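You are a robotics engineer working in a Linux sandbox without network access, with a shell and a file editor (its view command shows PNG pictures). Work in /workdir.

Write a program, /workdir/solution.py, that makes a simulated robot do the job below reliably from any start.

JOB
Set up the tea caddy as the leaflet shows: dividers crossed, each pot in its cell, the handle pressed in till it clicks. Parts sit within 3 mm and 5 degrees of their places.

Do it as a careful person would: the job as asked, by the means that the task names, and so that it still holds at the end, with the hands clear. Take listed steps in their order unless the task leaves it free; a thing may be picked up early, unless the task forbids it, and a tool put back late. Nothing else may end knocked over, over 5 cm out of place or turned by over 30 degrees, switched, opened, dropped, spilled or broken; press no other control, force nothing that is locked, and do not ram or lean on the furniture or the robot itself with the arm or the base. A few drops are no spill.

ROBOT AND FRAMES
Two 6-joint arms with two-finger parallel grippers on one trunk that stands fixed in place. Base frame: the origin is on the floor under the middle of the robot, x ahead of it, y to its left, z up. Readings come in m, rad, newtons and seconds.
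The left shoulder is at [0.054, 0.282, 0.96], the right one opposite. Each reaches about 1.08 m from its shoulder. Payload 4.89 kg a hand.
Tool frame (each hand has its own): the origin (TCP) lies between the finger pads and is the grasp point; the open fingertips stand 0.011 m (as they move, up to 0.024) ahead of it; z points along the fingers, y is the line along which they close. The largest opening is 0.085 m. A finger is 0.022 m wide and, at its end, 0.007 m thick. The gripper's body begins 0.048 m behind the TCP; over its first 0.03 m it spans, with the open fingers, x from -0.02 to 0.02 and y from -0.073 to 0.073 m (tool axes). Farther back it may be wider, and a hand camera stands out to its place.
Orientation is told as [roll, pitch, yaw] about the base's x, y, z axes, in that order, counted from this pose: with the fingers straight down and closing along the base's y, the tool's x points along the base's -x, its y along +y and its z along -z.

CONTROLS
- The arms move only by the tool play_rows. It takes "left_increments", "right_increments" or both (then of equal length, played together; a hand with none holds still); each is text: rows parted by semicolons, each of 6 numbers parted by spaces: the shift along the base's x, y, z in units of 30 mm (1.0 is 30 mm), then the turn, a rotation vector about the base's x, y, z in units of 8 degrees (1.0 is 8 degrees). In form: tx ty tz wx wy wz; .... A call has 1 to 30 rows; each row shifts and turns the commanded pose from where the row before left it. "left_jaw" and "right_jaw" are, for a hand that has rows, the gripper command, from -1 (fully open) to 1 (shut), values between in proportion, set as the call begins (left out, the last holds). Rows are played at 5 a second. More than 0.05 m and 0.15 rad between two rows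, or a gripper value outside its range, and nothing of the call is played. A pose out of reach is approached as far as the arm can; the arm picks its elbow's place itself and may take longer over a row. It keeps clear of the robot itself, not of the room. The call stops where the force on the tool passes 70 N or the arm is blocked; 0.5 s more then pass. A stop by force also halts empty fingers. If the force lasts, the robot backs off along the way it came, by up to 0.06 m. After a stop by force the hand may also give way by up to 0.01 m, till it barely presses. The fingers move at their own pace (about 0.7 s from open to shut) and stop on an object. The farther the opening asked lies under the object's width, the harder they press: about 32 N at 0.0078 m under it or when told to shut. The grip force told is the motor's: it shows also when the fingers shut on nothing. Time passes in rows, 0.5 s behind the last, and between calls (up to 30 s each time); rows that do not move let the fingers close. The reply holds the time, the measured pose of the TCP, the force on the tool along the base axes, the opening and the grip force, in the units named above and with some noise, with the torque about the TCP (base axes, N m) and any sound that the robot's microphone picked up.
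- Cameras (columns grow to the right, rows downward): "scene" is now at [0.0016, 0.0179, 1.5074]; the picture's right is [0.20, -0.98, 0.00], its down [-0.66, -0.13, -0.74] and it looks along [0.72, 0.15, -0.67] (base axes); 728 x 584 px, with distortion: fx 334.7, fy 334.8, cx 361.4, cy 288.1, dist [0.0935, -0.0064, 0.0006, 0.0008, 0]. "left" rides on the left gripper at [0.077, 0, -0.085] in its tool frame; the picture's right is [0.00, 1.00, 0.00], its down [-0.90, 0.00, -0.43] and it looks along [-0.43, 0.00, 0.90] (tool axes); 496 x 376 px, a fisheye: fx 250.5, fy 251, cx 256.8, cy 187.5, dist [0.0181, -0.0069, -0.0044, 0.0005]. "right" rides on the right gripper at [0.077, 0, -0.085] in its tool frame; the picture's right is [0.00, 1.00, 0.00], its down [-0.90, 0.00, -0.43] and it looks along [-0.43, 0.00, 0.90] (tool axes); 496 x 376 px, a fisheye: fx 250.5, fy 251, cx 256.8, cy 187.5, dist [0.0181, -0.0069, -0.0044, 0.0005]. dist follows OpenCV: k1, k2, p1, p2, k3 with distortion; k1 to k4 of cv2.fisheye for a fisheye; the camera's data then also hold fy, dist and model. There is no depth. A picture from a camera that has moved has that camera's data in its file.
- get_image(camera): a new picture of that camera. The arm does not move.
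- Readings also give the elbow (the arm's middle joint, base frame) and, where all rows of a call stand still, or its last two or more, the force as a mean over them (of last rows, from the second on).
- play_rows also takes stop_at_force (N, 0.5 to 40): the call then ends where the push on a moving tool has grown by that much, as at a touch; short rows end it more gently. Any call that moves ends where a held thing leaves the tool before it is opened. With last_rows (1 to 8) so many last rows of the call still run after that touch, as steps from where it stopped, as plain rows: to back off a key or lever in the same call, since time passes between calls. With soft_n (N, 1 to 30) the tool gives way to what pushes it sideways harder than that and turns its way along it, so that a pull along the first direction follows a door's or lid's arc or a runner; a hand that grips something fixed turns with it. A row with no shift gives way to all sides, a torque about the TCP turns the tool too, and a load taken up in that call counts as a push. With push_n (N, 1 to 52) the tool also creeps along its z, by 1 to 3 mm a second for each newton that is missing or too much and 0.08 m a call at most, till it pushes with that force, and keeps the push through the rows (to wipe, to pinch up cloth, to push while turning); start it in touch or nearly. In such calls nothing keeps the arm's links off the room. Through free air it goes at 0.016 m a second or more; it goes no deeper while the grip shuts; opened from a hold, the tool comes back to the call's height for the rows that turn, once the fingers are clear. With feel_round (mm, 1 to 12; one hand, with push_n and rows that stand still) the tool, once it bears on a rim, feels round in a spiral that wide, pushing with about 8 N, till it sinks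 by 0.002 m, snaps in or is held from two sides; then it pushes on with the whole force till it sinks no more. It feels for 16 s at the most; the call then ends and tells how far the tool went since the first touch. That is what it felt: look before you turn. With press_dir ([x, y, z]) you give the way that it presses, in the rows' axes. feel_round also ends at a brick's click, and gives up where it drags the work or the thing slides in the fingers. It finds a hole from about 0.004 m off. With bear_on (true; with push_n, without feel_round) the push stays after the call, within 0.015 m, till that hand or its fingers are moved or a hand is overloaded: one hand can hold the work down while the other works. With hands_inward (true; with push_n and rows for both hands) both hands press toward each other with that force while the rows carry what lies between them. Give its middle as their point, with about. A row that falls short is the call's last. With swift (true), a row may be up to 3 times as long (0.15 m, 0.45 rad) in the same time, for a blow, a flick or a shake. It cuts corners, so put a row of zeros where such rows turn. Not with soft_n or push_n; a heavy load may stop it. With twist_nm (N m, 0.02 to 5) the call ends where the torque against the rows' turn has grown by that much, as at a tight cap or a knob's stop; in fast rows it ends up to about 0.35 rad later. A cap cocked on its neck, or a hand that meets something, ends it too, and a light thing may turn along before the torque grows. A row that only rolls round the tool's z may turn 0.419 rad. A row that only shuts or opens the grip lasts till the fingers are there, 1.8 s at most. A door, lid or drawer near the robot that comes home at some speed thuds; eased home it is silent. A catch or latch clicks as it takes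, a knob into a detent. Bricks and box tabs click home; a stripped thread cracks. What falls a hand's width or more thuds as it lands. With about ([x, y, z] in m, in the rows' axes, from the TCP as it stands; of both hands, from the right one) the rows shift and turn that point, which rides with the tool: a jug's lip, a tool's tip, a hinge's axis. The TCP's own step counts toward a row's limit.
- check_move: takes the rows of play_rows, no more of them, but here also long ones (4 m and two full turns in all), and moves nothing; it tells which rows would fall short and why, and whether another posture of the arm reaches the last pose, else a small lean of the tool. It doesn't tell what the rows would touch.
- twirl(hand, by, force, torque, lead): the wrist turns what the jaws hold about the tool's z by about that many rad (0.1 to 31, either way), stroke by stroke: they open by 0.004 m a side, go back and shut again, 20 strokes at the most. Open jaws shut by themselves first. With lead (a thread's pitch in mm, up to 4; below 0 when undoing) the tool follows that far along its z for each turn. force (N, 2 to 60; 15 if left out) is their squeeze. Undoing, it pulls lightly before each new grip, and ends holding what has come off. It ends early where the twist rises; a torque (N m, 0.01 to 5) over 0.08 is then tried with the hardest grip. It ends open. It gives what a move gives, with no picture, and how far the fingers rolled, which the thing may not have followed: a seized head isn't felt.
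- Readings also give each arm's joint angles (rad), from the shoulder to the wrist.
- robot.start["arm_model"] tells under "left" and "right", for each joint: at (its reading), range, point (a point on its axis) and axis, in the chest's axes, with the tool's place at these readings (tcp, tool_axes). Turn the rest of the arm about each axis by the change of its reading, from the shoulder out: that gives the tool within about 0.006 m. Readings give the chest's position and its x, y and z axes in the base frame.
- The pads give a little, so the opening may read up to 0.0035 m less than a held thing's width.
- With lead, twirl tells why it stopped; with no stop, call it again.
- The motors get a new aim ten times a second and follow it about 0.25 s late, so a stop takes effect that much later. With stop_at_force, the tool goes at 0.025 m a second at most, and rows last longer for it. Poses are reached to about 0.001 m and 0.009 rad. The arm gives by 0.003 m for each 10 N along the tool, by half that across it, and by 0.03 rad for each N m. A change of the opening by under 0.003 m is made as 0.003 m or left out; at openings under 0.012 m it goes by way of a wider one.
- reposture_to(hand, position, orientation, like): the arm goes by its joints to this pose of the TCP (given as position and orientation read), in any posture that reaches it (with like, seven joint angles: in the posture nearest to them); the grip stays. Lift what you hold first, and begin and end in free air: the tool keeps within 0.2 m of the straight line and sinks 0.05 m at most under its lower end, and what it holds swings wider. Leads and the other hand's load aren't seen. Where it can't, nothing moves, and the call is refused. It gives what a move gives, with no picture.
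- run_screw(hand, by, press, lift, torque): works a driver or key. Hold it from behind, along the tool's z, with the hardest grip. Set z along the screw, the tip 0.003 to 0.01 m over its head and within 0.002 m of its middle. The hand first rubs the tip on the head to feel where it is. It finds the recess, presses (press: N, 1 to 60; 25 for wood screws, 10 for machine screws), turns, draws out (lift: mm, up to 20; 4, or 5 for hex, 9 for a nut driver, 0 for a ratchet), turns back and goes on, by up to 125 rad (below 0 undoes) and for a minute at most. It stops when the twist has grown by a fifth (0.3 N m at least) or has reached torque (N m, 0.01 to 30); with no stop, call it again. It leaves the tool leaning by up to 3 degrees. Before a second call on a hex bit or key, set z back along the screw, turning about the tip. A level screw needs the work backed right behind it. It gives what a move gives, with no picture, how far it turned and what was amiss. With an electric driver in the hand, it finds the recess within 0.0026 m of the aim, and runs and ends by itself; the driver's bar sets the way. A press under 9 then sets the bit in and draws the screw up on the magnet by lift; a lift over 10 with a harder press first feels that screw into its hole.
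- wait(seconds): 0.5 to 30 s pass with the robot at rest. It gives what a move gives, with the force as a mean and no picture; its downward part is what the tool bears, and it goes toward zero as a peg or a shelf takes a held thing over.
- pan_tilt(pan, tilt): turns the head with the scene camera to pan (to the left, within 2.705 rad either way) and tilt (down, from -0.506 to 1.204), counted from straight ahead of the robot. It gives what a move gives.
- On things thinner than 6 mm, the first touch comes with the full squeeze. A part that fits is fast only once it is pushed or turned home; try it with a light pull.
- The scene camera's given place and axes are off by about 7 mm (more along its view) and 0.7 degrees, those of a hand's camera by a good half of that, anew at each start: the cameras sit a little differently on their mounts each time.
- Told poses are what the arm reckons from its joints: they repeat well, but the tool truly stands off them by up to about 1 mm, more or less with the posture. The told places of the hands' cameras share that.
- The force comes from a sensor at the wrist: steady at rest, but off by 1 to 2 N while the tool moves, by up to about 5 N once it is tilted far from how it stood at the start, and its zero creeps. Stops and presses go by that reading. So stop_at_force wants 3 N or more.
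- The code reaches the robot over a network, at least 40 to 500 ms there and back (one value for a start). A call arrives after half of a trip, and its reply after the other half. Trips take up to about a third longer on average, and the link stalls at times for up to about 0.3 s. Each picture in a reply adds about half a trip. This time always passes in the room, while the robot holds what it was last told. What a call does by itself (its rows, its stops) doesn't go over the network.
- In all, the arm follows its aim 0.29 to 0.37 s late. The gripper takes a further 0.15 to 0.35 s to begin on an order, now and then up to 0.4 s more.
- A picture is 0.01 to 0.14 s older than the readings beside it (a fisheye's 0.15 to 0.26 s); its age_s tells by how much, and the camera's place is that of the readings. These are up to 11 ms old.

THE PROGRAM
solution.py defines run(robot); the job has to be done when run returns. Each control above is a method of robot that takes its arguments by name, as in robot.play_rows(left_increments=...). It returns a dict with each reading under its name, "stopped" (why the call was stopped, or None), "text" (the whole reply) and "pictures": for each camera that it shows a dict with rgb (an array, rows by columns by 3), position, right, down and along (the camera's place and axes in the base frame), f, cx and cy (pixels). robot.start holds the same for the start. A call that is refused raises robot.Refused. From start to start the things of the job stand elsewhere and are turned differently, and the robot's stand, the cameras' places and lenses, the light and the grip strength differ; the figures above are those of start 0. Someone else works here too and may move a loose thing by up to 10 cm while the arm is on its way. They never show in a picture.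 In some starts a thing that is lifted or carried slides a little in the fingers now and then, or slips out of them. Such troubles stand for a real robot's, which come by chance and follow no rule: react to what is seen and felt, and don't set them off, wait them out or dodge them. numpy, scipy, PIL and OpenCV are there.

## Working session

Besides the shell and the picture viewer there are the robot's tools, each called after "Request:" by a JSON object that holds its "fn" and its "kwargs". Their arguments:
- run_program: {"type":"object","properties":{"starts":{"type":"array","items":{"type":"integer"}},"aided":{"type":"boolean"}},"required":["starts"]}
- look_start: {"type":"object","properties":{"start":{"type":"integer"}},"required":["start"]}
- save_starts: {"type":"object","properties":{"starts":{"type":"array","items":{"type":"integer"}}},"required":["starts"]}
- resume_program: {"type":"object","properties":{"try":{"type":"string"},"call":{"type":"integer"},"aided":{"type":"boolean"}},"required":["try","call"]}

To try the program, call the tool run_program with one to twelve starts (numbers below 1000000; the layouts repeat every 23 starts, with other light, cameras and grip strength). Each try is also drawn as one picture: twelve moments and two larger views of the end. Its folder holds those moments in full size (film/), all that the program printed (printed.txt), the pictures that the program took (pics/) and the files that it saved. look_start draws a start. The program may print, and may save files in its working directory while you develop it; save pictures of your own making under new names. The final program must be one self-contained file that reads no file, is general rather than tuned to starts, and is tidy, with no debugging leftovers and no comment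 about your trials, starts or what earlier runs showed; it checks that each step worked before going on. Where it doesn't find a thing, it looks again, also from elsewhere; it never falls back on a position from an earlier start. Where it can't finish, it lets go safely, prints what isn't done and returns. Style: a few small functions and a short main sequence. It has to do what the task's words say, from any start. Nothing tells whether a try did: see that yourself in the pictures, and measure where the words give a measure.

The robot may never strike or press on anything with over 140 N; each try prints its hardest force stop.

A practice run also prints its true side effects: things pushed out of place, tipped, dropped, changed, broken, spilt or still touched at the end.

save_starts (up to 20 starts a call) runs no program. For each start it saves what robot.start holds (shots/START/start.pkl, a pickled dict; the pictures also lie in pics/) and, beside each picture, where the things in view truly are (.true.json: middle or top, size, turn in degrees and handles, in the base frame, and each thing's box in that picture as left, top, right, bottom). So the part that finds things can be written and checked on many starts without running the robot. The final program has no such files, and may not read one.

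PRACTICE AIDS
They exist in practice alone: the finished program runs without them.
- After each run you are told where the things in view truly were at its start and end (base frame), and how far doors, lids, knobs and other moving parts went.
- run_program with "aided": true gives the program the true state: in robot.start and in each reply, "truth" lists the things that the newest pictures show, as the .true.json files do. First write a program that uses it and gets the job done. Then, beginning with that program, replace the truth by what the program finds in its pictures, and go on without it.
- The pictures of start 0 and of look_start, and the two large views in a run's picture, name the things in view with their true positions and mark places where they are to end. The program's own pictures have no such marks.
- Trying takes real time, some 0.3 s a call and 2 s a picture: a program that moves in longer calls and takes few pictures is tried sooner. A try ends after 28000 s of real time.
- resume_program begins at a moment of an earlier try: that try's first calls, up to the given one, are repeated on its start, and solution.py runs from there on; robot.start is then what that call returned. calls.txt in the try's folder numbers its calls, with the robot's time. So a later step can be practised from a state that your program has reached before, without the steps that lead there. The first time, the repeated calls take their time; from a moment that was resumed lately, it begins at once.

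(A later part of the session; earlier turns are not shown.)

```bash
cd /workdir; ls; cat build.sh; wc -l src/*.py; cat src/a_geometry.py
```

```text
build.sh
dev
pics
runs
shots
solution.py
src
start0
view
#!/bin/bash
# build.sh [final]
cd /workdir
if [ "$1" = final ]; then cat src/[a-y]_*.py | grep -v '# dbg$' > solution.py; else cat src/[a-z]_*.py > solution.py; fi
python -m py_compile solution.py && wc -l solution.py; rm -rf __pycache__
  276 src/a_geometry.py
  266 src/b_vision.py
   89 src/c_arm.py
  174 src/d_scene.py
  132 src/e_plan.py
  116 src/f_job.py
   74 src/z_debug.py
 1127 total
"""Sets up the tea caddy as its leaflet shows: dividers, pots, handle.

Every thing is a small solid model whose outline is fitted to the edges in the hand
cameras' pictures. Poses are 4 x 4 matrices; lengths are in m unless they carry MM.
"""
import collections
import functools
import itertools

import cv2
import numpy as np
from numpy.linalg import inv, norm
from scipy import ndimage
from scipy.spatial import Delaunay
from scipy.spatial.transform import Rotation

MM = 0.001
DEG = np.pi / 180
TABLE_HEIGHT = 0.74
DOWN = np.diag([-1.0, 1.0, -1.0, 1.0])


class Stuck(Exception):
    """A step that could not be done."""


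class Mishap(Exception):
    """A step that went wrong and can be tried again."""


# ---------------------------------------------------------------- poses and shapes

def frame(x=0.0, y=0.0, z=0.0, roll=0.0, pitch=0.0, yaw=0.0):
    pose = np.eye(4)
    pose[:3, :3] = Rotation.from_euler("xyz", [roll, pitch, yaw]).as_matrix()
    pose[:3, 3] = x, y, z
    return pose


def apply(pose, points):
    return np.asarray(points) @ pose[:3, :3].T + pose[:3, 3]


def raised(pose, by):
    return frame(z=by) @ pose


def heading(pose):
    return np.arctan2(pose[1, 0], pose[0, 0])


def turn_between(a, b):
    return Rotation.from_matrix(b[:3, :3] @ a[:3, :3].T).as_rotvec()


def wrap(angle):
    return (angle + np.pi) % (2 * np.pi) - np.pi


def unit(vectors):
    return vectors / (norm(vectors, axis=-1, keepdims=True) + 1e-12)


def cost_of(option):
    return option[0]


def grid(radius, step):
    """Level offsets that cover a square."""
    ticks = np.arange(-round(radius / step), round(radius / step) + 1) * step
    return np.array([(x, y, 0.0) for x in ticks for y in ticks])


def box(x0, x1, y0, y1, z0, z1, mirror=""):
    """A box given in mm, with its mirror images in x and y if asked."""
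    boxes = [np.array([[x0, y0, z0], [x1, y1, z1]]) * MM]
    for axis in mirror:
        flip = np.where(np.arange(3) == "xy".index(axis), -1, 1)
        boxes += [np.sort(b * flip, axis=0) for b in boxes]
    return boxes


class Blocks:
    """A shape made of boxes. It looks the same after each of its `turns` about z."""

    def __init__(self, boxes, turns=(0.0, np.pi), step=2.5 * MM):
        self.boxes, self.turns = np.array(boxes), turns
        low, high = self.boxes[:, 0], self.boxes[:, 1]
        self.core = np.vstack([low + share * (high - low) for share in (0.2, 0.4, 0.6, 0.8)])
        points, tangents = [], []
        for (start, end), axis in itertools.product(self.boxes, range(3)):
            along, a, b = np.roll(np.eye(3), -axis, axis=0)
            size = end - start
            count = max(1, int(size[axis] / step))
            line = start + np.outer((np.arange(count) + 0.5) / count, along * size)
            edges = np.vstack([line + (i * a + j * b) * size for i in (0, 1) for j in (0, 1)])
            filled = sum(self.distance(edges + 0.2 * MM * (i * a + j * b)) < 0
                         for i in (-1, 1) for j in (-1, 1))
            points.append(edges[filled % 2 == 1])
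            tangents.append(np.tile(along, (len(points[-1]), 1)))
        self.points, self.tangents = np.vstack(points), np.vstack(tangents)

    def distance(self, points):
        beyond = np.maximum(self.boxes[:, 0] - points[:, None], points[:, None] - self.boxes[:, 1])
        return (norm(np.maximum(beyond, 0), axis=2) + np.minimum(beyond.max(2), 0)).min(1)

    def hides(self, eye, points):
        rays = (points - eye + 1e-9)[:, None]
        a, b = (self.boxes[:, 0] + 1e-5 - eye) / rays, (self.boxes[:, 1] - 1e-5 - eye) / rays
        enter, leave = np.minimum(a, b).max(2), np.maximum(a, b).min(2)
        return ((enter < leave) & (leave > 0) & (enter < 1 - MM / norm(rays, axis=2))).any(1)

    def outline(self, eye, stride=1):
        seen = ~self.hides(eye, self.points[::stride])
        return self.points[::stride][seen], self.tangents[::stride][seen]


class Pot:
    """A round body with a narrower cap."""
    DRUMS = np.array([[24.7, 2, 48], [18.7, 58, 73.6]]) * MM
    SOLIDS = np.array([[24.3, 2, 47.6], [21.0, 47, 52], [18.3, 52, 73.2]]) * MM
    turns = np.arange(24) * 15 * DEG

    def __init__(self):
        around = np.arange(60) * 6 * DEG
        ring = np.column_stack([np.cos(around), np.sin(around), np.zeros(60)])
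        self.points = np.vstack([ring * r + [0, 0, z] for r, *ends in self.DRUMS for z in ends])
        self.tangents = np.tile(np.cross([0, 0, 1], ring), (4, 1))
        self.core = np.vstack([ring[::10] * r * MM + [0, 0, z * MM]
                               for r, z in ((6, 72), (14, 72), (14, 62), (21, 50))])

    def distance(self, points):
        radial, z = norm(points[:, :2], axis=1)[:, None], points[:, 2:]
        radius, low, high = self.SOLIDS.T
        return np.maximum(radial - radius, np.maximum(low - z, z - high)).min(1) - 0.7 * MM

    def hides(self, eye, points):
        rays = points - eye + 1e-9
        radius, low, high = self.SOLIDS.T
        flat = (rays[:, :2] ** 2).sum(1)[:, None]
        nearest = -(rays[:, :2] @ eye[:2])[:, None] / flat
        half = np.sqrt(np.maximum(nearest ** 2 - (eye[:2] @ eye[:2] - radius ** 2) / flat, 0))
        a, b = (low - eye[2]) / rays[:, 2:], (high - eye[2]) / rays[:, 2:]
        enter = np.maximum(nearest - half, np.minimum(a, b))
        leave = np.minimum(nearest + half, np.maximum(a, b))
        return ((enter < leave) & (leave > 0) & (enter < 1)).any(1)

    def outline(self, eye, stride=1):
        points, tangents = [self.points], [self.tangents]
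        for (radius, low, high), side in itertools.product(self.DRUMS, (-1, 1)):
            at = np.arctan2(eye[1], eye[0]) + side * np.arccos(min(1, radius / norm(eye[:2])))
            points.append([(radius * np.cos(at), radius * np.sin(at), z)
                           for z in np.arange(low + 2 * MM, high, 2.5 * MM)])
            tangents.append(np.tile([0.0, 0.0, 1.0], (len(points[-1]), 1)))
        points, tangents = np.vstack(points)[::stride], np.vstack(tangents)[::stride]
        seen = ~self.hides(eye, points)
        return points[seen], tangents[seen]


def fingertip(opening):
    """How far the fingertips stand ahead of the TCP at this opening."""
    return np.sqrt(0.0575 ** 2 - (opening / 2 - 0.0057) ** 2) - 0.0332


@functools.lru_cache(maxsize=None)
def gripper(opening_mm):
    """Fingers, linkages, palm and camera in the tool frame."""
    half, tip = opening_mm / 2, fingertip(opening_mm * MM) / MM
    swing = 0.8 * (1 - opening_mm / 85)
    knuckle = (30.6 + 31.7 * np.cos(swing - 0.12), -83.1 + 31.7 * np.sin(swing - 0.12))
    boxes = (box(-11, 11, half, half + 7, tip - 38, tip, "y")
             + box(-8, 8, half + 7, half + 13, tip - 45, tip - 6, "y")
             + box(-10, 10, half + 7, half + 25, tip - 56, tip - 38, "y")
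             + box(-18, 18, -32, 32, -80, -49) + box(-36, 36, -38, 38, -290, -78)
             + box(-54, -30, -20, 20, -100, -60) + box(68, 102, -15, 15, -115, -84))
    for depth, start, end in ((14, (half + 25.5, tip - 51), knuckle),
                              (19.5, (half + 7.5, tip - 44.5), (13.2, -77))):
        for y, z in np.linspace(start, end, 6):
            boxes += box(-depth, depth, y - 6, y + 6, z - 6, z + 6, "y")
    return Blocks(boxes, step=10 * MM)


# ---------------------------------------------------------------- the kit and the leaflet
# Each shape has x along its length and z up from its foot.

CADDY = Blocks(box(-94, 94, -64.5, 64.5, 0, 10.3) + box(-94, 94, 60.5, 64.5, 10.3, 52, "y")
               + box(90, 94, -60.5, 60.5, 10.3, 52, "x") + box(32.8, 90, 56.5, 60.5, 10.3, 52, "xy")
               + box(-26.2, 26.2, 56.5, 60.5, 10.3, 52, "y") + box(86, 90, 3.3, 56.5, 10.3, 52, "xy")
               + box(102, 104.2, -13.5, 13.5, 14, 46, "x") + box(94, 102, 11.2, 13.5, 14, 46, "xy"))
SHORT = Blocks(box(-59.5, 59.5, -2.5, 2.5, 0, 21) + box(3.3, 59.5, -2.5, 2.5, 21, 42, "x"), step=1.2 * MM)
LONG = Blocks(box(-89, 89, -2.5, 2.5, 21, 42) + box(-26.2, 26.2, -2.5, 2.5, 0, 21)
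              + box(32.8, 89, -2.5, 2.5, 0, 21, "x"), step=1.2 * MM)
HANDLE = Blocks(box(95, 101, -10, 10, 0, 112, "x") + box(-95, 95, -8.85, 8.85, 98.7, 109.6), step=2 * MM)
RACK = Blocks(box(-108, 108, -70, 70, 0, 8)
              + [b + [0, y * MM, 0] for y, length, gap in ((-59, 40, 3.7), (-24, 40, 3.7), (11, 50, 3.7), (51, 106, 11.2))
                 for b in box(-length, length, gap, gap + 4.5, 8, 19.5, "y")], turns=(0.0,))
POT = Pot()

# How a shape is handled: its width there, the openings to take and to leave it, the fingertips'
# height on it, how deep it goes into the caddy, and the places to grip along it.
Handling = collections.namedtuple("Handling", "width take leave tips depth places")
HANDLING = {shape: Handling(*np.array(sizes) * MM, np.array(places) * MM) for shape, sizes, places in (
    (SHORT, (5, 18, 15, 18, 42), (0, 20, -20)),
    (LONG, (5, 18, 15, 18, 42), (0, 55, -55)),
    (HANDLE, (18, 36, 32, 88, 30), (0, 30, -30)),
    (POT, (37.4, 58, 46, 58, 42), (0,)))}

# Colours against the table's: log of red / green, of blue / green and of brightness; then their spreads.
COLOURS = {
    "oak": ((0.16, -0.42, -0.5), (0.1, 0.2, 0.7)),
    "beech": ((0.3, -0.35, -0.7), (0.12, 0.2, 0.7)),
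    "walnut": ((0.28, -0.2, -1.5), (0.17, 0.22, 0.7)),
    "red": ((0.95, -0.05, -0.85), (0.35, 0.25, 0.7)),
    "white": ((-0.04, 0.1, -0.05), (0.08, 0.12, 0.5)),
    "green": ((-0.7, -0.45, -0.8), (0.25, 0.2, 0.7)),
    "yellow": ((0.17, -1.25, -0.4), (0.12, 0.5, 0.7)),
    "black": ((-0.04, 0.12, -1.45), (0.12, 0.17, 0.55)),
    "blue": ((-0.52, 0.62, -0.65), (0.25, 0.25, 0.7)),
}


class Thing:
    """A shape with its pose. It moves with its `carrier`: the rack, the caddy, an arm or none.

    `home` is its place in the caddy and `slot` its place in the rack. Until it has been found,
    it counts as lying far below the floor.
    """

    def __init__(self, name, shape, colour, home=None, slot=None):
        self.name, self.shape, self.colour, self.home, self.slot = name, shape, colour, home, slot
        self.carrier, self.local = None, frame(z=-9)

    @property
    def pose(self):
        return self.carrier.pose @ self.local if self.carrier else self.local

    @pose.setter
    def pose(self, pose):
        self.local = inv(self.carrier.pose) @ pose if self.carrier else pose

    def ride(self, carrier):
        pose, self.carrier = self.pose, carrier
        self.pose = pose

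    @property
    def points(self):
        return apply(self.pose, self.shape.points[::1 + len(self.shape.points) // 250])

    def hides(self, eye, points):
        into = inv(self.pose)
        return self.shape.hides(apply(into, eye), apply(into, points))

    def distance(self, points):
        return self.shape.distance(apply(inv(self.pose), points))


def leaflet():
    """The parts in the leaflet's order. The caddy's lettered front faces its -y."""
    def home(x, y, z=10, yaw=0.0):
        return frame(x * MM, y * MM, z * MM, yaw=yaw)

    def slot(y):
        return frame(0, y * MM, 8 * MM)

    return [
        Thing("first short divider", SHORT, "walnut", home(-29.5, 0, yaw=90 * DEG), slot(-59)),
        Thing("second short divider", SHORT, "walnut", home(29.5, 0, yaw=90 * DEG), slot(-24)),
        Thing("long divider", LONG, "walnut", home(0, 0), slot(11)),
        Thing("cardamom pot", POT, "green", home(59, 29.5)),
        Thing("sugar pot", POT, "white", home(0, 29.5)),
        Thing("tea pot", POT, "red", home(-59, 29.5)),
        Thing("milk powder pot", POT, "blue", home(59, -29.5)),
        Thing("coffee pot", POT, "black", home(0, -29.5)),
        Thing("ginger pot", POT, "yellow", home(-59, -29.5)),
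        Thing("handle", HANDLE, "walnut", home(0, 0, 16), slot(51)),
    ]
```

```bash
cd /workdir; cat src/b_vision.py src/c_arm.py
```

```text
# ---------------------------------------------------------------- pictures

GRID = 5 * MM
MOUNT_SLACK = (4 * MM,) * 3 + (0.007,) * 3
RESTING = (0.01, 0.01, 0.5 * MM, 0.003, 0.003, 0.1)


class View:
    """A picture with its camera. `arm` is the arm that carries the camera, if any."""

    def __init__(self, picture, arm=None):
        self.picture, self.arm = picture, arm
        self.rgb = picture["rgb"].astype(np.float32)
        self.told = np.eye(4)
        axes = np.column_stack([picture[key] for key in ("right", "down", "along")])
        self.told[:3, :3], self.told[:3, 3] = Rotation.from_matrix(axes).as_matrix(), picture["position"]
        self.opening = arm.opening if arm else None
        self.free = self.unblocked()

    @property
    def camera(self):
        return self.told @ self.arm.correction if self.arm else self.told

    @property
    def eye(self):
        return self.camera[:3, 3]

    @property
    def tool(self):
        return self.told @ inv(self.arm.mount)

    def lens(self, points):
        """Pixels of points that are given in the camera's frame."""
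        x, y, z = np.moveaxis(points, -1, 0)
        k = self.picture["dist"]
        if self.picture["model"] == "fisheye":
            radius = np.hypot(x, y) + 1e-9
            angle = np.minimum(np.arctan2(radius, z), 1.6)
            gain = angle * np.polyval([k[3], k[2], k[1], k[0], 1], angle ** 2) / radius
            u, v = x * gain, y * gain
        else:
            x, y = (np.clip(a / np.maximum(z, MM), -2, 2) for a in (x, y))
            r2 = x * x + y * y
            gain = np.polyval([k[4], k[1], k[0], 1], r2)
            u = x * gain + 2 * k[2] * x * y + k[3] * (r2 + 2 * x * x)
            v = y * gain + 2 * k[3] * x * y + k[2] * (r2 + 2 * y * y)
        return np.stack([u * self.picture["f"] + self.picture["cx"],
                         v * self.picture["fy"] + self.picture["cy"]], -1)

    def pixels(self, points):
        return self.lens(apply(inv(self.camera), points))

    def unblocked(self):
        """The pixels that show neither the picture's border nor the camera's own gripper."""
        free = np.zeros(self.rgb.shape[:2], np.uint8)
        free[2:-2, 2:-2] = 1
        if self.arm:
            rows, columns = np.indices(free.shape)
            free[np.hypot(columns - self.picture["cx"], rows - self.picture["cy"]) > 1.04 * self.picture["f"]] = 0
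            for low, high in gripper(round(self.opening / MM)).boxes:
                if high[0] < 0.06:
                    corners = np.array(list(itertools.product(*np.linspace(low, high, 3).T)))
                    hull = cv2.convexHull(self.pixels(apply(self.tool, corners)).astype(np.int32))
                    cv2.fillConvexPoly(free, hull, 0)
        return cv2.erode(free, np.ones((5, 5), np.uint8)) > 0

    def sample(self, image, pixels, *layer):
        columns = np.clip(np.rint(pixels[..., 0]).astype(int), 0, image.shape[1] - 1)
        rows = np.clip(np.rint(pixels[..., 1]).astype(int), 0, image.shape[0] - 1)
        return image[(rows, columns) + layer]

    def shows(self, points, others=()):
        """Which of these points are in plain view."""
        seen = self.sample(self.free, self.pixels(points))
        for other in others:
            seen[seen] = ~other.hides(self.eye, points[seen])
        return seen

    def tones(self):
        """Each pixel's colour against that of the table, in the terms of COLOURS."""
        logs = np.log(cv2.GaussianBlur(self.rgb, (0, 0), 1.0) + 4)
        tones = np.dstack([logs[..., 0] - logs[..., 1], logs[..., 2] - logs[..., 1], np.log(np.exp(logs).mean(2))])
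        some = tones[self.free & (self.rgb.max(2) < 250)][::5]
        table = np.array([0.09, -0.22])
        for radius in (0.16, 0.1):
            pale = some[norm(some[:, :2] - table, axis=1) < radius]
            level = np.percentile(pale[:, 2], 80) if len(pale) > 100 else some[:, 2].max()
            if len(pale) > 100:
                table = np.median(pale[pale[:, 2] > level - 0.15, :2], axis=0)
        return tones - [*table, level]

    def likeness(self, colour):
        middle, spread = COLOURS[colour]
        return np.exp(-0.5 * (((self.tones - middle) / spread) ** 2).sum(2) ** 1.5 / 4)

    def contrasts(self):
        """Each pixel's relative contrast across eight directions."""
        smooth = cv2.GaussianBlur(self.rgb, (0, 0), 1.0)
        level = norm(smooth, axis=2) + 40
        down, right = np.gradient(smooth, axis=(0, 1))
        return np.dstack([norm(np.cos(a) * right + np.sin(a) * down, axis=2) / level
                          for a in np.arange(8, dtype=np.float32) * np.float32(np.pi / 8)])

    def edges(self):
        """From 0 to 1: how clearly an edge crosses each of the eight directions."""
        aligned = self.contrasts / (self.contrasts.max(2, keepdims=True) + 1e-6)
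        return np.minimum(self.contrasts / 0.04, 1) * aligned ** 6

    def normals(self, points, tangents):
        """Pixels of outline points, the outline's normals there, and the normals' direction numbers."""
        pixels = self.pixels(points)
        normals = unit(self.pixels(points + tangents * MM) - pixels)[:, ::-1] * [1, -1]
        return pixels, normals, np.rint(np.arctan2(normals[:, 1], normals[:, 0]) * 8 / np.pi).astype(int) % 8

    def nearest_edges(self, pixels, normals, reach):
        """Offset (px) and weight of the best edge within reach along each normal."""
        steps = np.arange(-reach - 1.5, reach + 1.6, 0.5)
        profile = 0
        for aside in (-1.5, 0, 1.5):
            at = (pixels + aside * normals[:, ::-1] * [1, -1])[:, None] + steps[:, None] * normals[:, None]
            profile += cv2.remap(self.rgb, at.astype(np.float32), None, cv2.INTER_CUBIC) / 3
        slope = norm(profile[:, 3:] - profile[:, :-3], axis=2)
        contrast = (slope / (norm(profile[:, 3:] + profile[:, :-3], axis=2) / 2 + 40))[:, 1:-1]
        offsets = steps[1:-4] + 0.75
        before, here, after = slope[:, :-2], slope[:, 1:-1], slope[:, 2:]
        peaks = np.where((here >= before) & (here > after) & (contrast > 0.03), np.minimum(contrast, 0.2), 0)
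        best = np.arange(len(pixels)), (peaks * np.exp(-(offsets / reach) ** 2)).argmax(1)
        fine = 0.25 * (before - after) / np.minimum(before - 2 * here + after, -1e-6)
        return (offsets + fine.clip(-0.5, 0.5))[best], peaks[best] / 0.2


def visible_outline(view, shape, pose, others, most=2000):
    """The shape's outline points in plain view: in the shape's frame, then as in View.normals."""
    points, tangents = shape.outline(apply(inv(pose), view.eye), 1 + len(shape.points) // most)
    placed, tangents = apply(pose, points), tangents @ pose[:3, :3].T
    seen = norm(np.cross(unit(placed - view.eye), tangents), axis=1) > 0.2
    if others is not None:
        seen &= view.shows(placed, others)
    return (points[seen], *view.normals(placed[seen], tangents[seen]))


def fit(views, shape, start, slack, others=(), reaches=(6, 3, 1.5, 1.5), axes=np.eye(4), guesses=None):
    """The pose near `start` that lays the shape's outline on the edges in the views.

    `slack` is how far it may be off, as shifts and turns about `axes`. With `guesses`, the pose
    as each view alone has it, the camera's place on its gripper is corrected too.
    """
    pivot = axes.copy()
    pivot[:3, 3] = apply(start, shape.core.mean(0))
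    stiffness = 1 / np.r_[slack, MOUNT_SLACK if guesses else [1e-9] * 6] ** 2
    arm, state, pose = views[0].arm, np.zeros(12), start
    correction = arm.correction if guesses else None
    for stage, reach in enumerate(reaches):
        matches = []
        for view, guess in zip(views, guesses if guesses and not stage else itertools.repeat(pose)):
            points, pixels, normals, _ = visible_outline(view, shape, guess, others)
            if len(points):
                offsets, weights = view.nearest_edges(pixels, normals, reach if guess is pose else 1.5)
                matches.append((view, points, pixels + offsets[:, None] * normals, normals, weights))
        for _ in range(4):
            hessian, gradient = np.diag(stiffness), stiffness * state
            for view, points, targets, normals, weights in matches:
                seen = apply(inv(view.camera) @ pose, points)
                pixels = view.lens(seen)
                misses = ((pixels - targets) * normals).sum(1)
                pull = np.column_stack([((view.lens(seen + d) - pixels) * normals).sum(1) / 1e-5
                                        for d in np.eye(3) * 1e-5])
                turned = pull @ (inv(view.camera) @ pivot)[:3, :3]
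                levers = apply(inv(pivot) @ pose, points) - state[:3]
                jacobian = np.hstack([turned, np.cross(levers, turned), -pull, -np.cross(seen, pull)])
                trust = 2 * weights / (1 + (misses / (0.3 * reach)) ** 2)
                hessian = hessian + jacobian.T @ (jacobian * trust[:, None])
                gradient = gradient + jacobian.T @ (misses * trust)
            state -= np.linalg.solve(hessian, gradient)
            pose = pivot @ frame(*state[:6]) @ inv(pivot) @ start
            if guesses:
                arm.correction = correction @ frame(*state[6:])
    return pose


def share_in_view(view, thing, others):
    """The share of a thing's outline on the camera's side that nothing else hides."""
    seen, whole = (len(visible_outline(view, thing.shape, thing.pose, hiding, 400)[0]) for hiding in (others, None))
    return seen / max(1, whole)


def agreement(view, thing, others=()):
    """From 0 to 1: how well the view bears out that the thing is at its pose."""
    points, pixels, normals, directions = visible_outline(view, thing.shape, thing.pose, others)
    core = apply(thing.pose, thing.shape.core)
    core = core[view.shows(core, others)]
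    if len(points) < 30 or len(core) < 2 or share_in_view(view, thing, others) < 0.2:
        return 0.0
    offsets, weights = view.nearest_edges(pixels, normals, 2.5)
    met = (weights > 0) * np.exp(-(offsets / 1.2) ** 2) * np.minimum(2 * view.sample(view.edges, pixels, directions), 1)
    colour = view.sample(view.likeness(thing.colour), view.pixels(core)).mean()
    return met.sum() / (len(met) + 10) * min(1.0, colour / 0.6)


def colour_scores(view, thing, centre, radius, stances):
    """How well the colour suits each stance at each point of a grid around `centre`."""
    likeness = view.likeness(thing.colour) * view.free
    margin, size = 26, 2 * round(radius / GRID) + 1
    ground = centre + grid(radius + margin * GRID, GRID)

    @functools.cache
    def layer(height):
        return view.sample(likeness, view.pixels(ground + [0, 0, height * GRID])).reshape(size + 2 * margin, -1)

    core = thing.shape.core[::1 + len(thing.shape.core) // 32]
    return np.array([np.mean([layer(k)[i:i + size, j:j + size] for i, j, k in cells], axis=0)
                     for cells in (np.rint(apply(s, core) / GRID).astype(int) + [margin, margin, 0] for s in stances)])


def candidates(view, thing, centre, radius, stances, count=5):
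    """The likeliest rough poses of a thing that stands in one of `stances` around `centre`."""
    tiles = 2 * round(radius / (9 * GRID)) + 1
    colours = colour_scores(view, thing, centre, (9 * tiles - 1) / 2 * GRID, stances)
    colours = colours.reshape(-1, tiles, 9, tiles, 9).swapaxes(2, 3).reshape(-1, 81)
    spread = int(np.clip(0.003 * view.picture["f"] / norm(view.eye - centre), 1, 6))
    edges = cv2.dilate(view.edges, np.ones((2 * spread + 1,) * 2, np.uint8))
    edges[~view.free] = 0.4
    places = list(itertools.product(stances, centre + 9 * grid(tiles // 2 * GRID, GRID)))
    shifts, found, best = grid(4 * GRID, GRID), [], colours.max(1)
    for index in np.argsort(-best)[:min(300, (best > max(0.3, min(0.6, 0.75 * best.max()))).sum())]:
        pose = frame(*places[index][1]) @ places[index][0]
        points, _, _, directions = visible_outline(view, thing.shape, pose, None, most=200)
        shape = view.sample(edges, view.pixels(apply(pose, points) + shifts[:, None]), directions)
        scores = shape.mean(1) * np.minimum(colours[index] / 0.7, 1)
        found.append((scores.max(), frame(*shifts[scores.argmax()]) @ pose))
    return [pose for _, pose in sorted(found, key=cost_of)[-count:]]


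def upright(thing, span=np.pi):
    """Stances of a standing thing, turned by up to `span` from its known heading."""
    steps = int(min(span, np.pi / len(thing.shape.turns)) / (5.9 * DEG)) * (thing.shape is not POT)
    return [frame(yaw=heading(thing.pose) + step * 6 * DEG) for step in range(-steps, steps + 1)]


def search(view, thing, centre, radius, stances, others, slack=RESTING):
    """The agreement and pose of the best match for a thing in one view."""
    known, matches = thing.pose, []
    for guess in [known] + candidates(view, thing, centre, radius, stances):
        thing.pose = guess
        thing.pose = fit([view], thing.shape, guess, slack, others)
        matches.append((agreement(view, thing, others), thing.pose))
    thing.pose = known
    return max(matches, key=cost_of)


def lettering(view, wall, others):
    """How much the middle of a long wall varies along its length; None if it can't be seen well."""
    face = np.array([[(x, -64.6, z) for x in range(-60, 61)] for z in range(16, 38)]) * MM
    points = apply(wall, face)
    seen = view.shows(points.reshape(-1, 3), others).reshape(points.shape[:2]).all(0)
    if -unit(view.eye - points.mean((0, 1))) @ wall[:3, 1] < 0.22 or seen.sum() < 45:
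        return None
    patch = np.log(cv2.remap(view.rgb[..., 0], view.pixels(points).astype(np.float32), None, cv2.INTER_CUBIC) + 10)
    detail = ndimage.gaussian_filter(patch, (2, 1)) - ndimage.gaussian_filter(patch, (2, 6))
    note('patch', patch, seen)  # dbg
    return np.percentile(np.abs(detail[:, seen]).max(0), 50)


# ---------------------------------------------------------------- the arms

class Arm:
    """An arm with its gripper and camera. `aim` is the pose that it was last told to take."""

    def __init__(self, robot, hand):
        self.robot, self.hand, self.side = robot, hand, 1 if hand == "left" else -1
        self.base = np.array([0.06, 0.42 * self.side, 0.96])
        self.read(robot.start)
        self.aim = self.pose
        self.mount = inv(self.pose) @ View(robot.start["pictures"][hand]).told
        self.correction, self.calibrated = np.eye(4), False
        self.swing_limit = self.posture(self.pose)[0] if hand == "left" else np.inf
        swing = self.posture(self.pose)[0] - (hand == "right") * 25 * DEG
        self.rest = frame(*self.base[:2], self.pose[2, 3], yaw=swing) @ frame(0.35, -0.1333 * self.side) @ DOWN

    def read(self, reply):
        self.reply = reply
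        self.pose = frame(*reply[self.hand + "_position"], *reply[self.hand + "_orientation"]) @ DOWN
        self.opening = reply[self.hand + "_width"]

    def posture(self, pose):
        """The swing of the arm's plane, the arm's stretch, the tool's lean and the tool's yaw."""
        along = pose[:3, 2]
        wrist = pose[:3, 3] - 0.2422 * along - self.base
        swing = np.arctan2(wrist[1], wrist[0]) + self.side * np.arcsin(min(1, 0.1333 / norm(wrist[:2])))
        normal = np.array([-np.sin(swing), np.cos(swing), 0])
        stretch = norm(wrist - 0.0997 * unit(np.cross(along, normal)) + 0.1333 * self.side * normal)
        lean = unit(np.cross([0, 0, -1], along)) * np.arccos(np.clip(-along[2], -1, 1))
        yaw = heading(Rotation.from_rotvec(-lean).as_matrix() @ (pose @ DOWN)[:3, :3])
        return swing, stretch, lean, swing + wrap(yaw - swing)

    def strain(self, pose):
        """How awkward a pose is; infinite if it is out of reach or swings the arm toward the wall."""
        swing, stretch, lean, yaw = self.posture(pose)
        if stretch > 0.805 or norm(lean) > 52 * DEG or abs(yaw - swing) > 140 * DEG or swing > self.swing_limit:
            return np.inf
        return norm(lean) + 0.15 * (yaw - swing) ** 2 + 12 * max(0, stretch - 0.77)

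    def line(self, start, end, step=0.04):
        """The poses of the rows from one pose to another. The wrist never winds past its back."""
        first, last = (np.r_[pose[:3, 3], np.hstack(self.posture(pose)[2:])] for pose in (start, end))
        count = max(norm((last - first)[:3]) / step, (norm((last - first)[3:6]) + abs(last - first)[6]) / 0.13)
        poses = []
        for state in np.linspace(first, last, int(count) + 2)[1:]:
            pose = frame(*state[:3], yaw=state[6]) @ DOWN
            pose[:3, :3] = Rotation.from_rotvec(state[3:6]).as_matrix() @ pose[:3, :3]
            poses.append(pose)
        return poses

    def go(self, *goals, opening=None, step=0.04, still=2, **options):
        """Moves through these poses, then stands still for some rows. False if it was stopped."""
        poses = [self.aim]
        for goal in goals:
            poses += self.line(poses[-1], goal, step)
        poses += [poses[-1]] * still
        if opening is not None:
            options[self.hand + "_jaw"] = float(np.clip(1 - 2 * opening / 0.085, -1, 1))
        while len(poses) > 1:
            batch, poses = poses[:31], poses[30:]
            rows = (np.r_[(b - a)[:3, 3] / 0.03, turn_between(a, b) / (8 * DEG)] for a, b in itertools.pairwise(batch))
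            text = ";".join(" ".join(f"{value:.5f}" for value in row) for row in rows)
            self.read(self.robot.play_rows(**{self.hand + "_increments": text}, **options))
            note('go', self, batch[-1], options)  # dbg
            if self.reply["stopped"] or "out of reach" in self.reply["text"]:
                self.aim = self.pose
                return False
            self.aim = batch[-1].copy()
        if still > 1:
            self.aim[:3, 3] = self.pose[:3, 3]
        return True

    def feel(self, goal, force=5):
        """Moves slowly until it touches. True if it got there untouched."""
        return self.go(goal, step=4 * MM, still=1, stop_at_force=force)

    def look(self):
        return View(self.robot.get_image(camera=self.hand)["pictures"][self.hand], self)

    def vantage(self, point, distance, twist=0.0, aside=0.0, lean=0.0):
        """A pose in reach that points the hand at `point`, leaning no more than it must."""
        outward = np.arctan2(*(point - self.base)[1::-1])
        for lean in np.arange(lean, 50 * DEG, 5 * DEG):
            pose = frame(*point, pitch=-lean, yaw=outward) @ frame(yaw=twist) @ DOWN @ frame(aside, 0, -distance)
            if self.strain(raised(pose, 0.02)) < np.inf:
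                return pose
        return None
```

```bash
cd /workdir; cat src/d_scene.py src/e_plan.py
```

```text
# ---------------------------------------------------------------- knowing where things are

SURE = 0.52


class Scene:
    """The arms, the things on the table as last seen, and the pictures taken so far."""

    def __init__(self, robot):
        self.robot, self.table, self.spread = robot, TABLE_HEIGHT, None
        self.arms = [Arm(robot, "left"), Arm(robot, "right")]
        self.caddy, self.rack = Thing("caddy", CADDY, "oak"), Thing("rack", RACK, "beech")
        self.parts = leaflet()
        for part in self.parts:
            if part.slot is not None:
                part.carrier, part.local = self.rack, part.slot
        self.things = [self.caddy, self.rack] + self.parts
        pictures = robot.start["pictures"]
        self.views = [View(pictures["scene"])] + [View(pictures[arm.hand], arm) for arm in self.arms]

    def others(self, thing):
        return [other for other in self.things if other is not thing]

    def riders(self, carrier):
        return [part for part in self.parts if part.carrier is carrier]

    def sought(self, thing):
        """What to look for, and what may hide it. The rack is known by the parts that stand in it."""
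        riders = self.riders(thing)
        if thing is not self.rack or not riders:
            return thing, self.others(thing)
        laden = Thing(thing.name, laden_rack(riders), "walnut")
        laden.pose = thing.pose
        return laden, [other for other in self.others(thing) if other not in riders]

    def match(self, views, thing, centre, radius, stances):
        """Takes over a thing's pose from the view that shows it best. False if none shows it."""
        sought, others = self.sought(thing)
        centre = np.array([*centre[:2], self.table])
        score, pose = max((search(view, sought, centre, radius, stances, others) for view in views), key=cost_of)
        note('match', views, thing, score, pose, radius)  # dbg
        if score > SURE:
            thing.pose = pose
        return score > SURE

    def follow(self, view, thing):
        """Finds a loose thing at or near its known pose."""
        centre = thing.pose[:3, 3]
        return (self.match([view], thing, centre, 0.02, upright(thing, 6 * DEG))
                or self.match([view], thing, centre, 0.13, upright(thing, 40 * DEG)))

    def look(self, arm, focus=None):
        """Takes a picture and keeps up with the loose things in it, the one in focus aside."""
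        view = arm.look()
        self.views.append(view)
        note('view', view, self)  # dbg
        for thing in self.things:
            if thing.carrier or thing is focus or norm(thing.pose[:3, 3] - view.eye) > 0.4 or not arm.calibrated:
                continue
            sought, others = self.sought(thing)
            if share_in_view(view, sought, others) > 0.6 and agreement(view, sought, others) < SURE:
                self.follow(view, thing)
        return view

    def lookouts(self, centre):
        """New views of a place on the table, from one standpoint after another."""
        for shift in ((0, 0), (0, -0.15), (0, 0.15), (-0.15, 0), (0.15, 0)):
            for arm in sorted(self.arms, key=lambda arm: not arm.calibrated):
                pose = arm.vantage(np.array([*(centre[:2] + shift), self.table]), 0.22, aside=0.03)
                if pose is not None and (arm.hand == "left" or not self.riders(self.arms[0])):
                    travel(self, arm, pose, opening=None if self.riders(arm) else 0.085)
                    yield self.look(arm)
                    break
        for arm in self.arms:
            travel(self, arm, arm.rest)
        yield View(self.robot.get_image(camera="scene")["pictures"]["scene"])

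    def find(self, thing, centre, radius, stances):
        """Looks for a thing from several places until it is found."""
        if not any(self.match([view], thing, centre, radius, stances) for view in self.lookouts(centre)):
            raise Stuck(f"the {thing.name} was not found")

    def confirm(self, arm, thing):
        """Looks at a loose thing from where the hand is. True if it is still about where it was."""
        known, view = thing.pose, self.look(arm, thing)
        if not self.follow(view, thing):
            self.find(thing, known[:3, 3], 0.2, upright(thing))
            return False
        return norm((thing.pose - known)[:3, 3]) < 0.012 and norm(turn_between(known, thing.pose)) < 5 * DEG

    def refine(self, view, part, slack, axes):
        """Fits a part that rides on something, from its known pose on. Returns the agreement."""
        part.pose = fit([view], part.shape, part.pose, slack, self.others(part), axes=axes)
        score = agreement(view, part, self.others(part))
        note('refine', view, part, score)  # dbg
        return score


def laden_rack(riders):
    parts = Blocks([b + part.slot[:3, 3] for part in riders for b in part.shape.boxes])
    laden = Blocks([*parts.boxes, RACK.boxes[0]], turns=(0.0,), step=3 * MM)
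    laden.core = parts.core
    return laden


def survey(scene):
    """Finds all things, calibrates the left camera and tells the caddy's front from its back."""
    head, left = scene.views[0], scene.arms[0]
    ahead = head.camera[:3, 2]
    middle = head.eye + ahead * (scene.table - head.eye[2]) / ahead[2]
    loose = [thing for thing in scene.things if not thing.carrier]
    missing = [thing for thing in loose if not scene.match(scene.views, thing, middle, 0.5, upright(thing))]
    for thing in missing:
        scene.find(thing, middle, 0.5, upright(thing))
    views = calibrate(scene, left)
    scene.table = scene.caddy.pose[2, 3]
    for thing in loose[1:]:
        scene.match(views, thing, thing.pose[:3, 3], 0.02, upright(thing, 6 * DEG))
    face_front(scene, views)
    left.swing_limit = left.posture(raised(scene.parts[-1].pose, 0.1) @ DOWN)[0] + 1.5 * DEG
    scene.spread = Delaunay([thing.pose[:2, 3] for thing in loose])


def calibrate(scene, arm):
    """Finds how the camera truly sits on its gripper, from views of the caddy. Returns the views."""
    caddy = scene.caddy
    for _ in range(3):
        outward = np.arctan2(*(caddy.pose[:3, 3] - arm.base)[1::-1])
        square = wrap(4 * (heading(caddy.pose) - outward)) / 4
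        views, guesses = [], []
        for twist, aside, lean in ((-90, 0.06, 0), (0, 0.06, 10), (90, 0.06, 0), (30, -0.03, 25)):
            pose = arm.vantage(apply(caddy.pose, [0, 0, 0.05]), 0.08, square + twist * DEG, aside, lean * DEG)
            if pose is not None:
                travel(scene, arm, pose, opening=0.085)
                view = scene.look(arm)
                if scene.follow(view, caddy):
                    views.append(view)
                    guesses.append(fit([view], CADDY, caddy.pose, (0.01,) * 3 + (0.02,) * 3, scene.others(caddy)))
        if len(views) >= 3:
            start = frame(*caddy.pose[:2, 3], scene.table, yaw=heading(caddy.pose))
            slack = (0.02, 0.02, 0.002, 0.002, 0.002, 0.1)
            caddy.pose = fit(views, CADDY, start, slack, scene.others(caddy), (20, 3, 1.5, 1.5), guesses=guesses)
            scores = [agreement(view, caddy, scene.others(caddy)) for view in views]
            note('calibrated', arm, caddy, scores)  # dbg
            if min(scores) > SURE:
                arm.calibrated = True
                return views
            arm.correction = np.eye(4)
        else:
            scene.find(caddy, caddy.pose[:3, 3], 0.3, upright(caddy))
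    raise Stuck("the caddy could not be measured")


def face_front(scene, views):
    """Turns the caddy's pose so that its lettered wall is the front."""
    caddy, votes = scene.caddy, 0.0
    for view, (turn, sign) in itertools.product(views, ((0.0, 1), (np.pi, -1))):
        marks = lettering(view, caddy.pose @ frame(yaw=turn), scene.others(caddy))
        note('lettering', turn, marks, heading(caddy.pose))  # dbg
        if marks is not None:
            votes += sign * np.log(marks / 0.04)
    if votes < 0:
        caddy.pose = caddy.pose @ frame(yaw=np.pi)


def free_spots(scene, thing):
    """Places between the things, and so surely on the table, the roomiest and nearest first."""
    ground = np.array([*scene.caddy.pose[:2, 3], scene.table]) + grid(0.4, 0.02)
    ground = ground[scene.spread.find_simplex(ground[:, :2]) >= 0]
    room = np.min([other.distance(ground + [0, 0, 5 * MM]) for other in scene.others(thing)], axis=0)
    costs = 0.05 * norm(ground - thing.pose[:3, 3], axis=1) - np.minimum(room, 0.08)
    return [frame(*ground[i]) for i in np.argsort(costs) if room[i] > 0.035]


# ---------------------------------------------------------------- planning and travelling

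# `grip` is the tool's pose in the part's frame. The fingers tip a divider in its slot by `rock`
# where the hand needs the room. The part is to end at `place` on `carrier`.
Plan = collections.namedtuple("Plan", "cost arm part rock grip carrier place")


def skyline(scene, things):
    """For each centimetre of the table, the height that clears everything near it."""
    heights = np.full((256, 256), scene.table + 0.072)
    for thing in things:
        np.maximum.at(heights, tuple(np.rint(thing.points[:, :2].T / 0.01).astype(int) % 256), thing.points[:, 2])
    return ndimage.maximum_filter(heights, 7, mode="wrap") + 0.014


def headroom(heights, body, pose):
    """How far a pose must be raised for these points of the hand to pass over everything."""
    points = apply(pose, body)
    return max(0.0, (heights[tuple(np.rint(points[:, :2].T / 0.01).astype(int) % 256)] - points[:, 2]).max())


def hand_points(opening, shape=None, pose=None):
    points = gripper(round(opening / MM)).points[::3]
    return points if shape is None else np.vstack([points, apply(pose, shape.points[::5])])


def travel(scene, arm, goal, opening=None):
    """Lifts the hand, takes it over everything in its way, and ends at a safe height over `goal`."""
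    for other in scene.arms:
        if other is not arm and goal is not arm.rest and norm((other.aim - other.rest)[:3, 3]) > 0.02:
            travel(scene, other, other.rest)
    load = scene.riders(arm)
    heights = skyline(scene, [thing for thing in scene.things if thing not in load])
    body = hand_points(opening or arm.opening, *[item for part in load for item in (part.shape, part.local)])
    for _ in range(3):
        lift = headroom(heights, body, arm.aim)
        if lift > 0.02 and opening:
            arm.go(raised(arm.aim, lift), step=0.025, still=0)
            lift = 0.0
        start, end = raised(arm.aim, lift), raised(goal, headroom(heights, body, goal))
        rise = [raised(arm.aim, by) for by in (0.004, 0.014, 0.034) if by < lift] + [start] * (2 if lift > 0.01 else 0)
        poses = arm.line(start, end)
        lifts = ndimage.maximum_filter1d([headroom(heights, body, pose) for pose in poses], 3)
        over = [raised(pose, by) for pose, by in zip(poses[:-1], lifts)]
        if arm.go(*rise, *over, end, opening=opening, step=0.048):
            return
        if load and not holds_on(arm, load[0]):
            raise Mishap(f"the {load[0].name} slipped out")
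    raise Mishap(f"the {arm.hand} arm did not get through")


def holds_on(arm, part):
    return abs(arm.opening - HANDLING[part.shape].width) < 4 * MM


def clearance(scene, part, tool, opening):
    """The least gap between the gripper and anything but the part."""
    hand = Thing("hand", gripper(round(opening / MM)), None)
    hand.pose = tool
    points = apply(tool, hand.shape.points)
    points = points[points[:, 2] < scene.table + 0.135]
    gaps = [0.02, *(points[:, 2] - scene.table)]
    for other in scene.others(part):
        if len(points) and norm((other.pose - tool)[:2, 3]) < 0.25:
            gaps.append(other.distance(points).min())
            if gaps[-1] < 0.02:
                gaps.append(hand.distance(other.points).min())
    return min(gaps)


def holds(shape):
    """Tool poses in a shape's frame that grip it, leaning more or less along the pads."""
    handling = HANDLING[shape]
    for tilt, along in itertools.product(np.array([0, 10, 20, 30, 40, 45, -15, -30, -45]) * DEG, handling.places):
        tips = frame(along, 0, handling.tips + 0.011 * abs(np.sin(tilt)), pitch=-tilt)
        yield 8 * abs(along), tips @ DOWN @ frame(z=-fingertip(handling.width))


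def best_turn(scene, arm, part, pose, hold, opening, heights):
    """The cost and turn of the best of a symmetric part's like poses, for a hand with this hold."""
    best = (np.inf, None)
    body = hand_points(opening, part.shape, inv(hold))
    turns = [(arm.strain(pose @ frame(yaw=turn) @ hold), frame(yaw=turn)) for turn in part.shape.turns]
    for strain, turn in sorted(turns, key=cost_of):
        if strain >= best[0]:
            break
        tool = pose @ turn @ hold
        cost = max(strain, arm.strain(raised(tool, headroom(heights, body, tool))))
        if cost < best[0]:
            gap = clearance(scene, part, tool, opening)
            best = min(best, (cost + max(0, 0.8 - gap / 0.012) if gap > MM else np.inf, turn), key=cost_of)
    return best


def plan_with(scene, arm, part, carrier, place):
    """The least awkward way for an arm to take a part to a place, or None."""
    best, handling = Plan(np.inf, *[None] * 6), HANDLING[part.shape]
    heights, end = skyline(scene, scene.others(part)), carrier.pose @ place if carrier else place
    rolls = (0, -6 * DEG, 6 * DEG) if part.carrier is scene.rack and part.shape is not HANDLE else (0,)
    for (extra, hold), roll in itertools.product(holds(part.shape), rolls):
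        rock, extra = frame(z=6 * MM, roll=roll) @ frame(z=-6 * MM), extra + abs(roll)
        start = part.pose @ rock
        least = [min(arm.strain(pose @ frame(yaw=turn) @ hold) for turn in part.shape.turns) for pose in (start, end)]
        if extra + sum(least) < best.cost:
            take, first = best_turn(scene, arm, part, start, hold, handling.take, heights)
            leave, last = best_turn(scene, arm, part, end, hold, handling.leave, heights)
            if extra + take + leave < best.cost:
                best = Plan(extra + take + leave, arm, part, rock, first @ hold, carrier, place @ last @ inv(first))
    return best if best.arm else None


def plan_direct(scene, part, carrier, place):
    """A plan for the left arm or, with a pot that it can't manage, for the right. None if there is none."""
    arms = scene.arms if part.shape is POT else scene.arms[:1]
    return next(filter(None, (plan_with(scene, arm, part, carrier, place) for arm in arms)), None)


def plan_move(scene, part, carrier, place):
    """A plan that takes a part to a place or else to a free spot from which it can get there."""
    plan, start = plan_direct(scene, part, carrier, place), part.pose
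    for spot in [] if plan else free_spots(scene, part):
        part.pose = spot
        onward = plan_direct(scene, part, carrier, place)
        part.pose = start
        plan = onward and plan_direct(scene, part, None, spot)
        if plan:
            break
    if not plan:
        raise Stuck(f"no way was found to move the {part.name}")
    return plan
```

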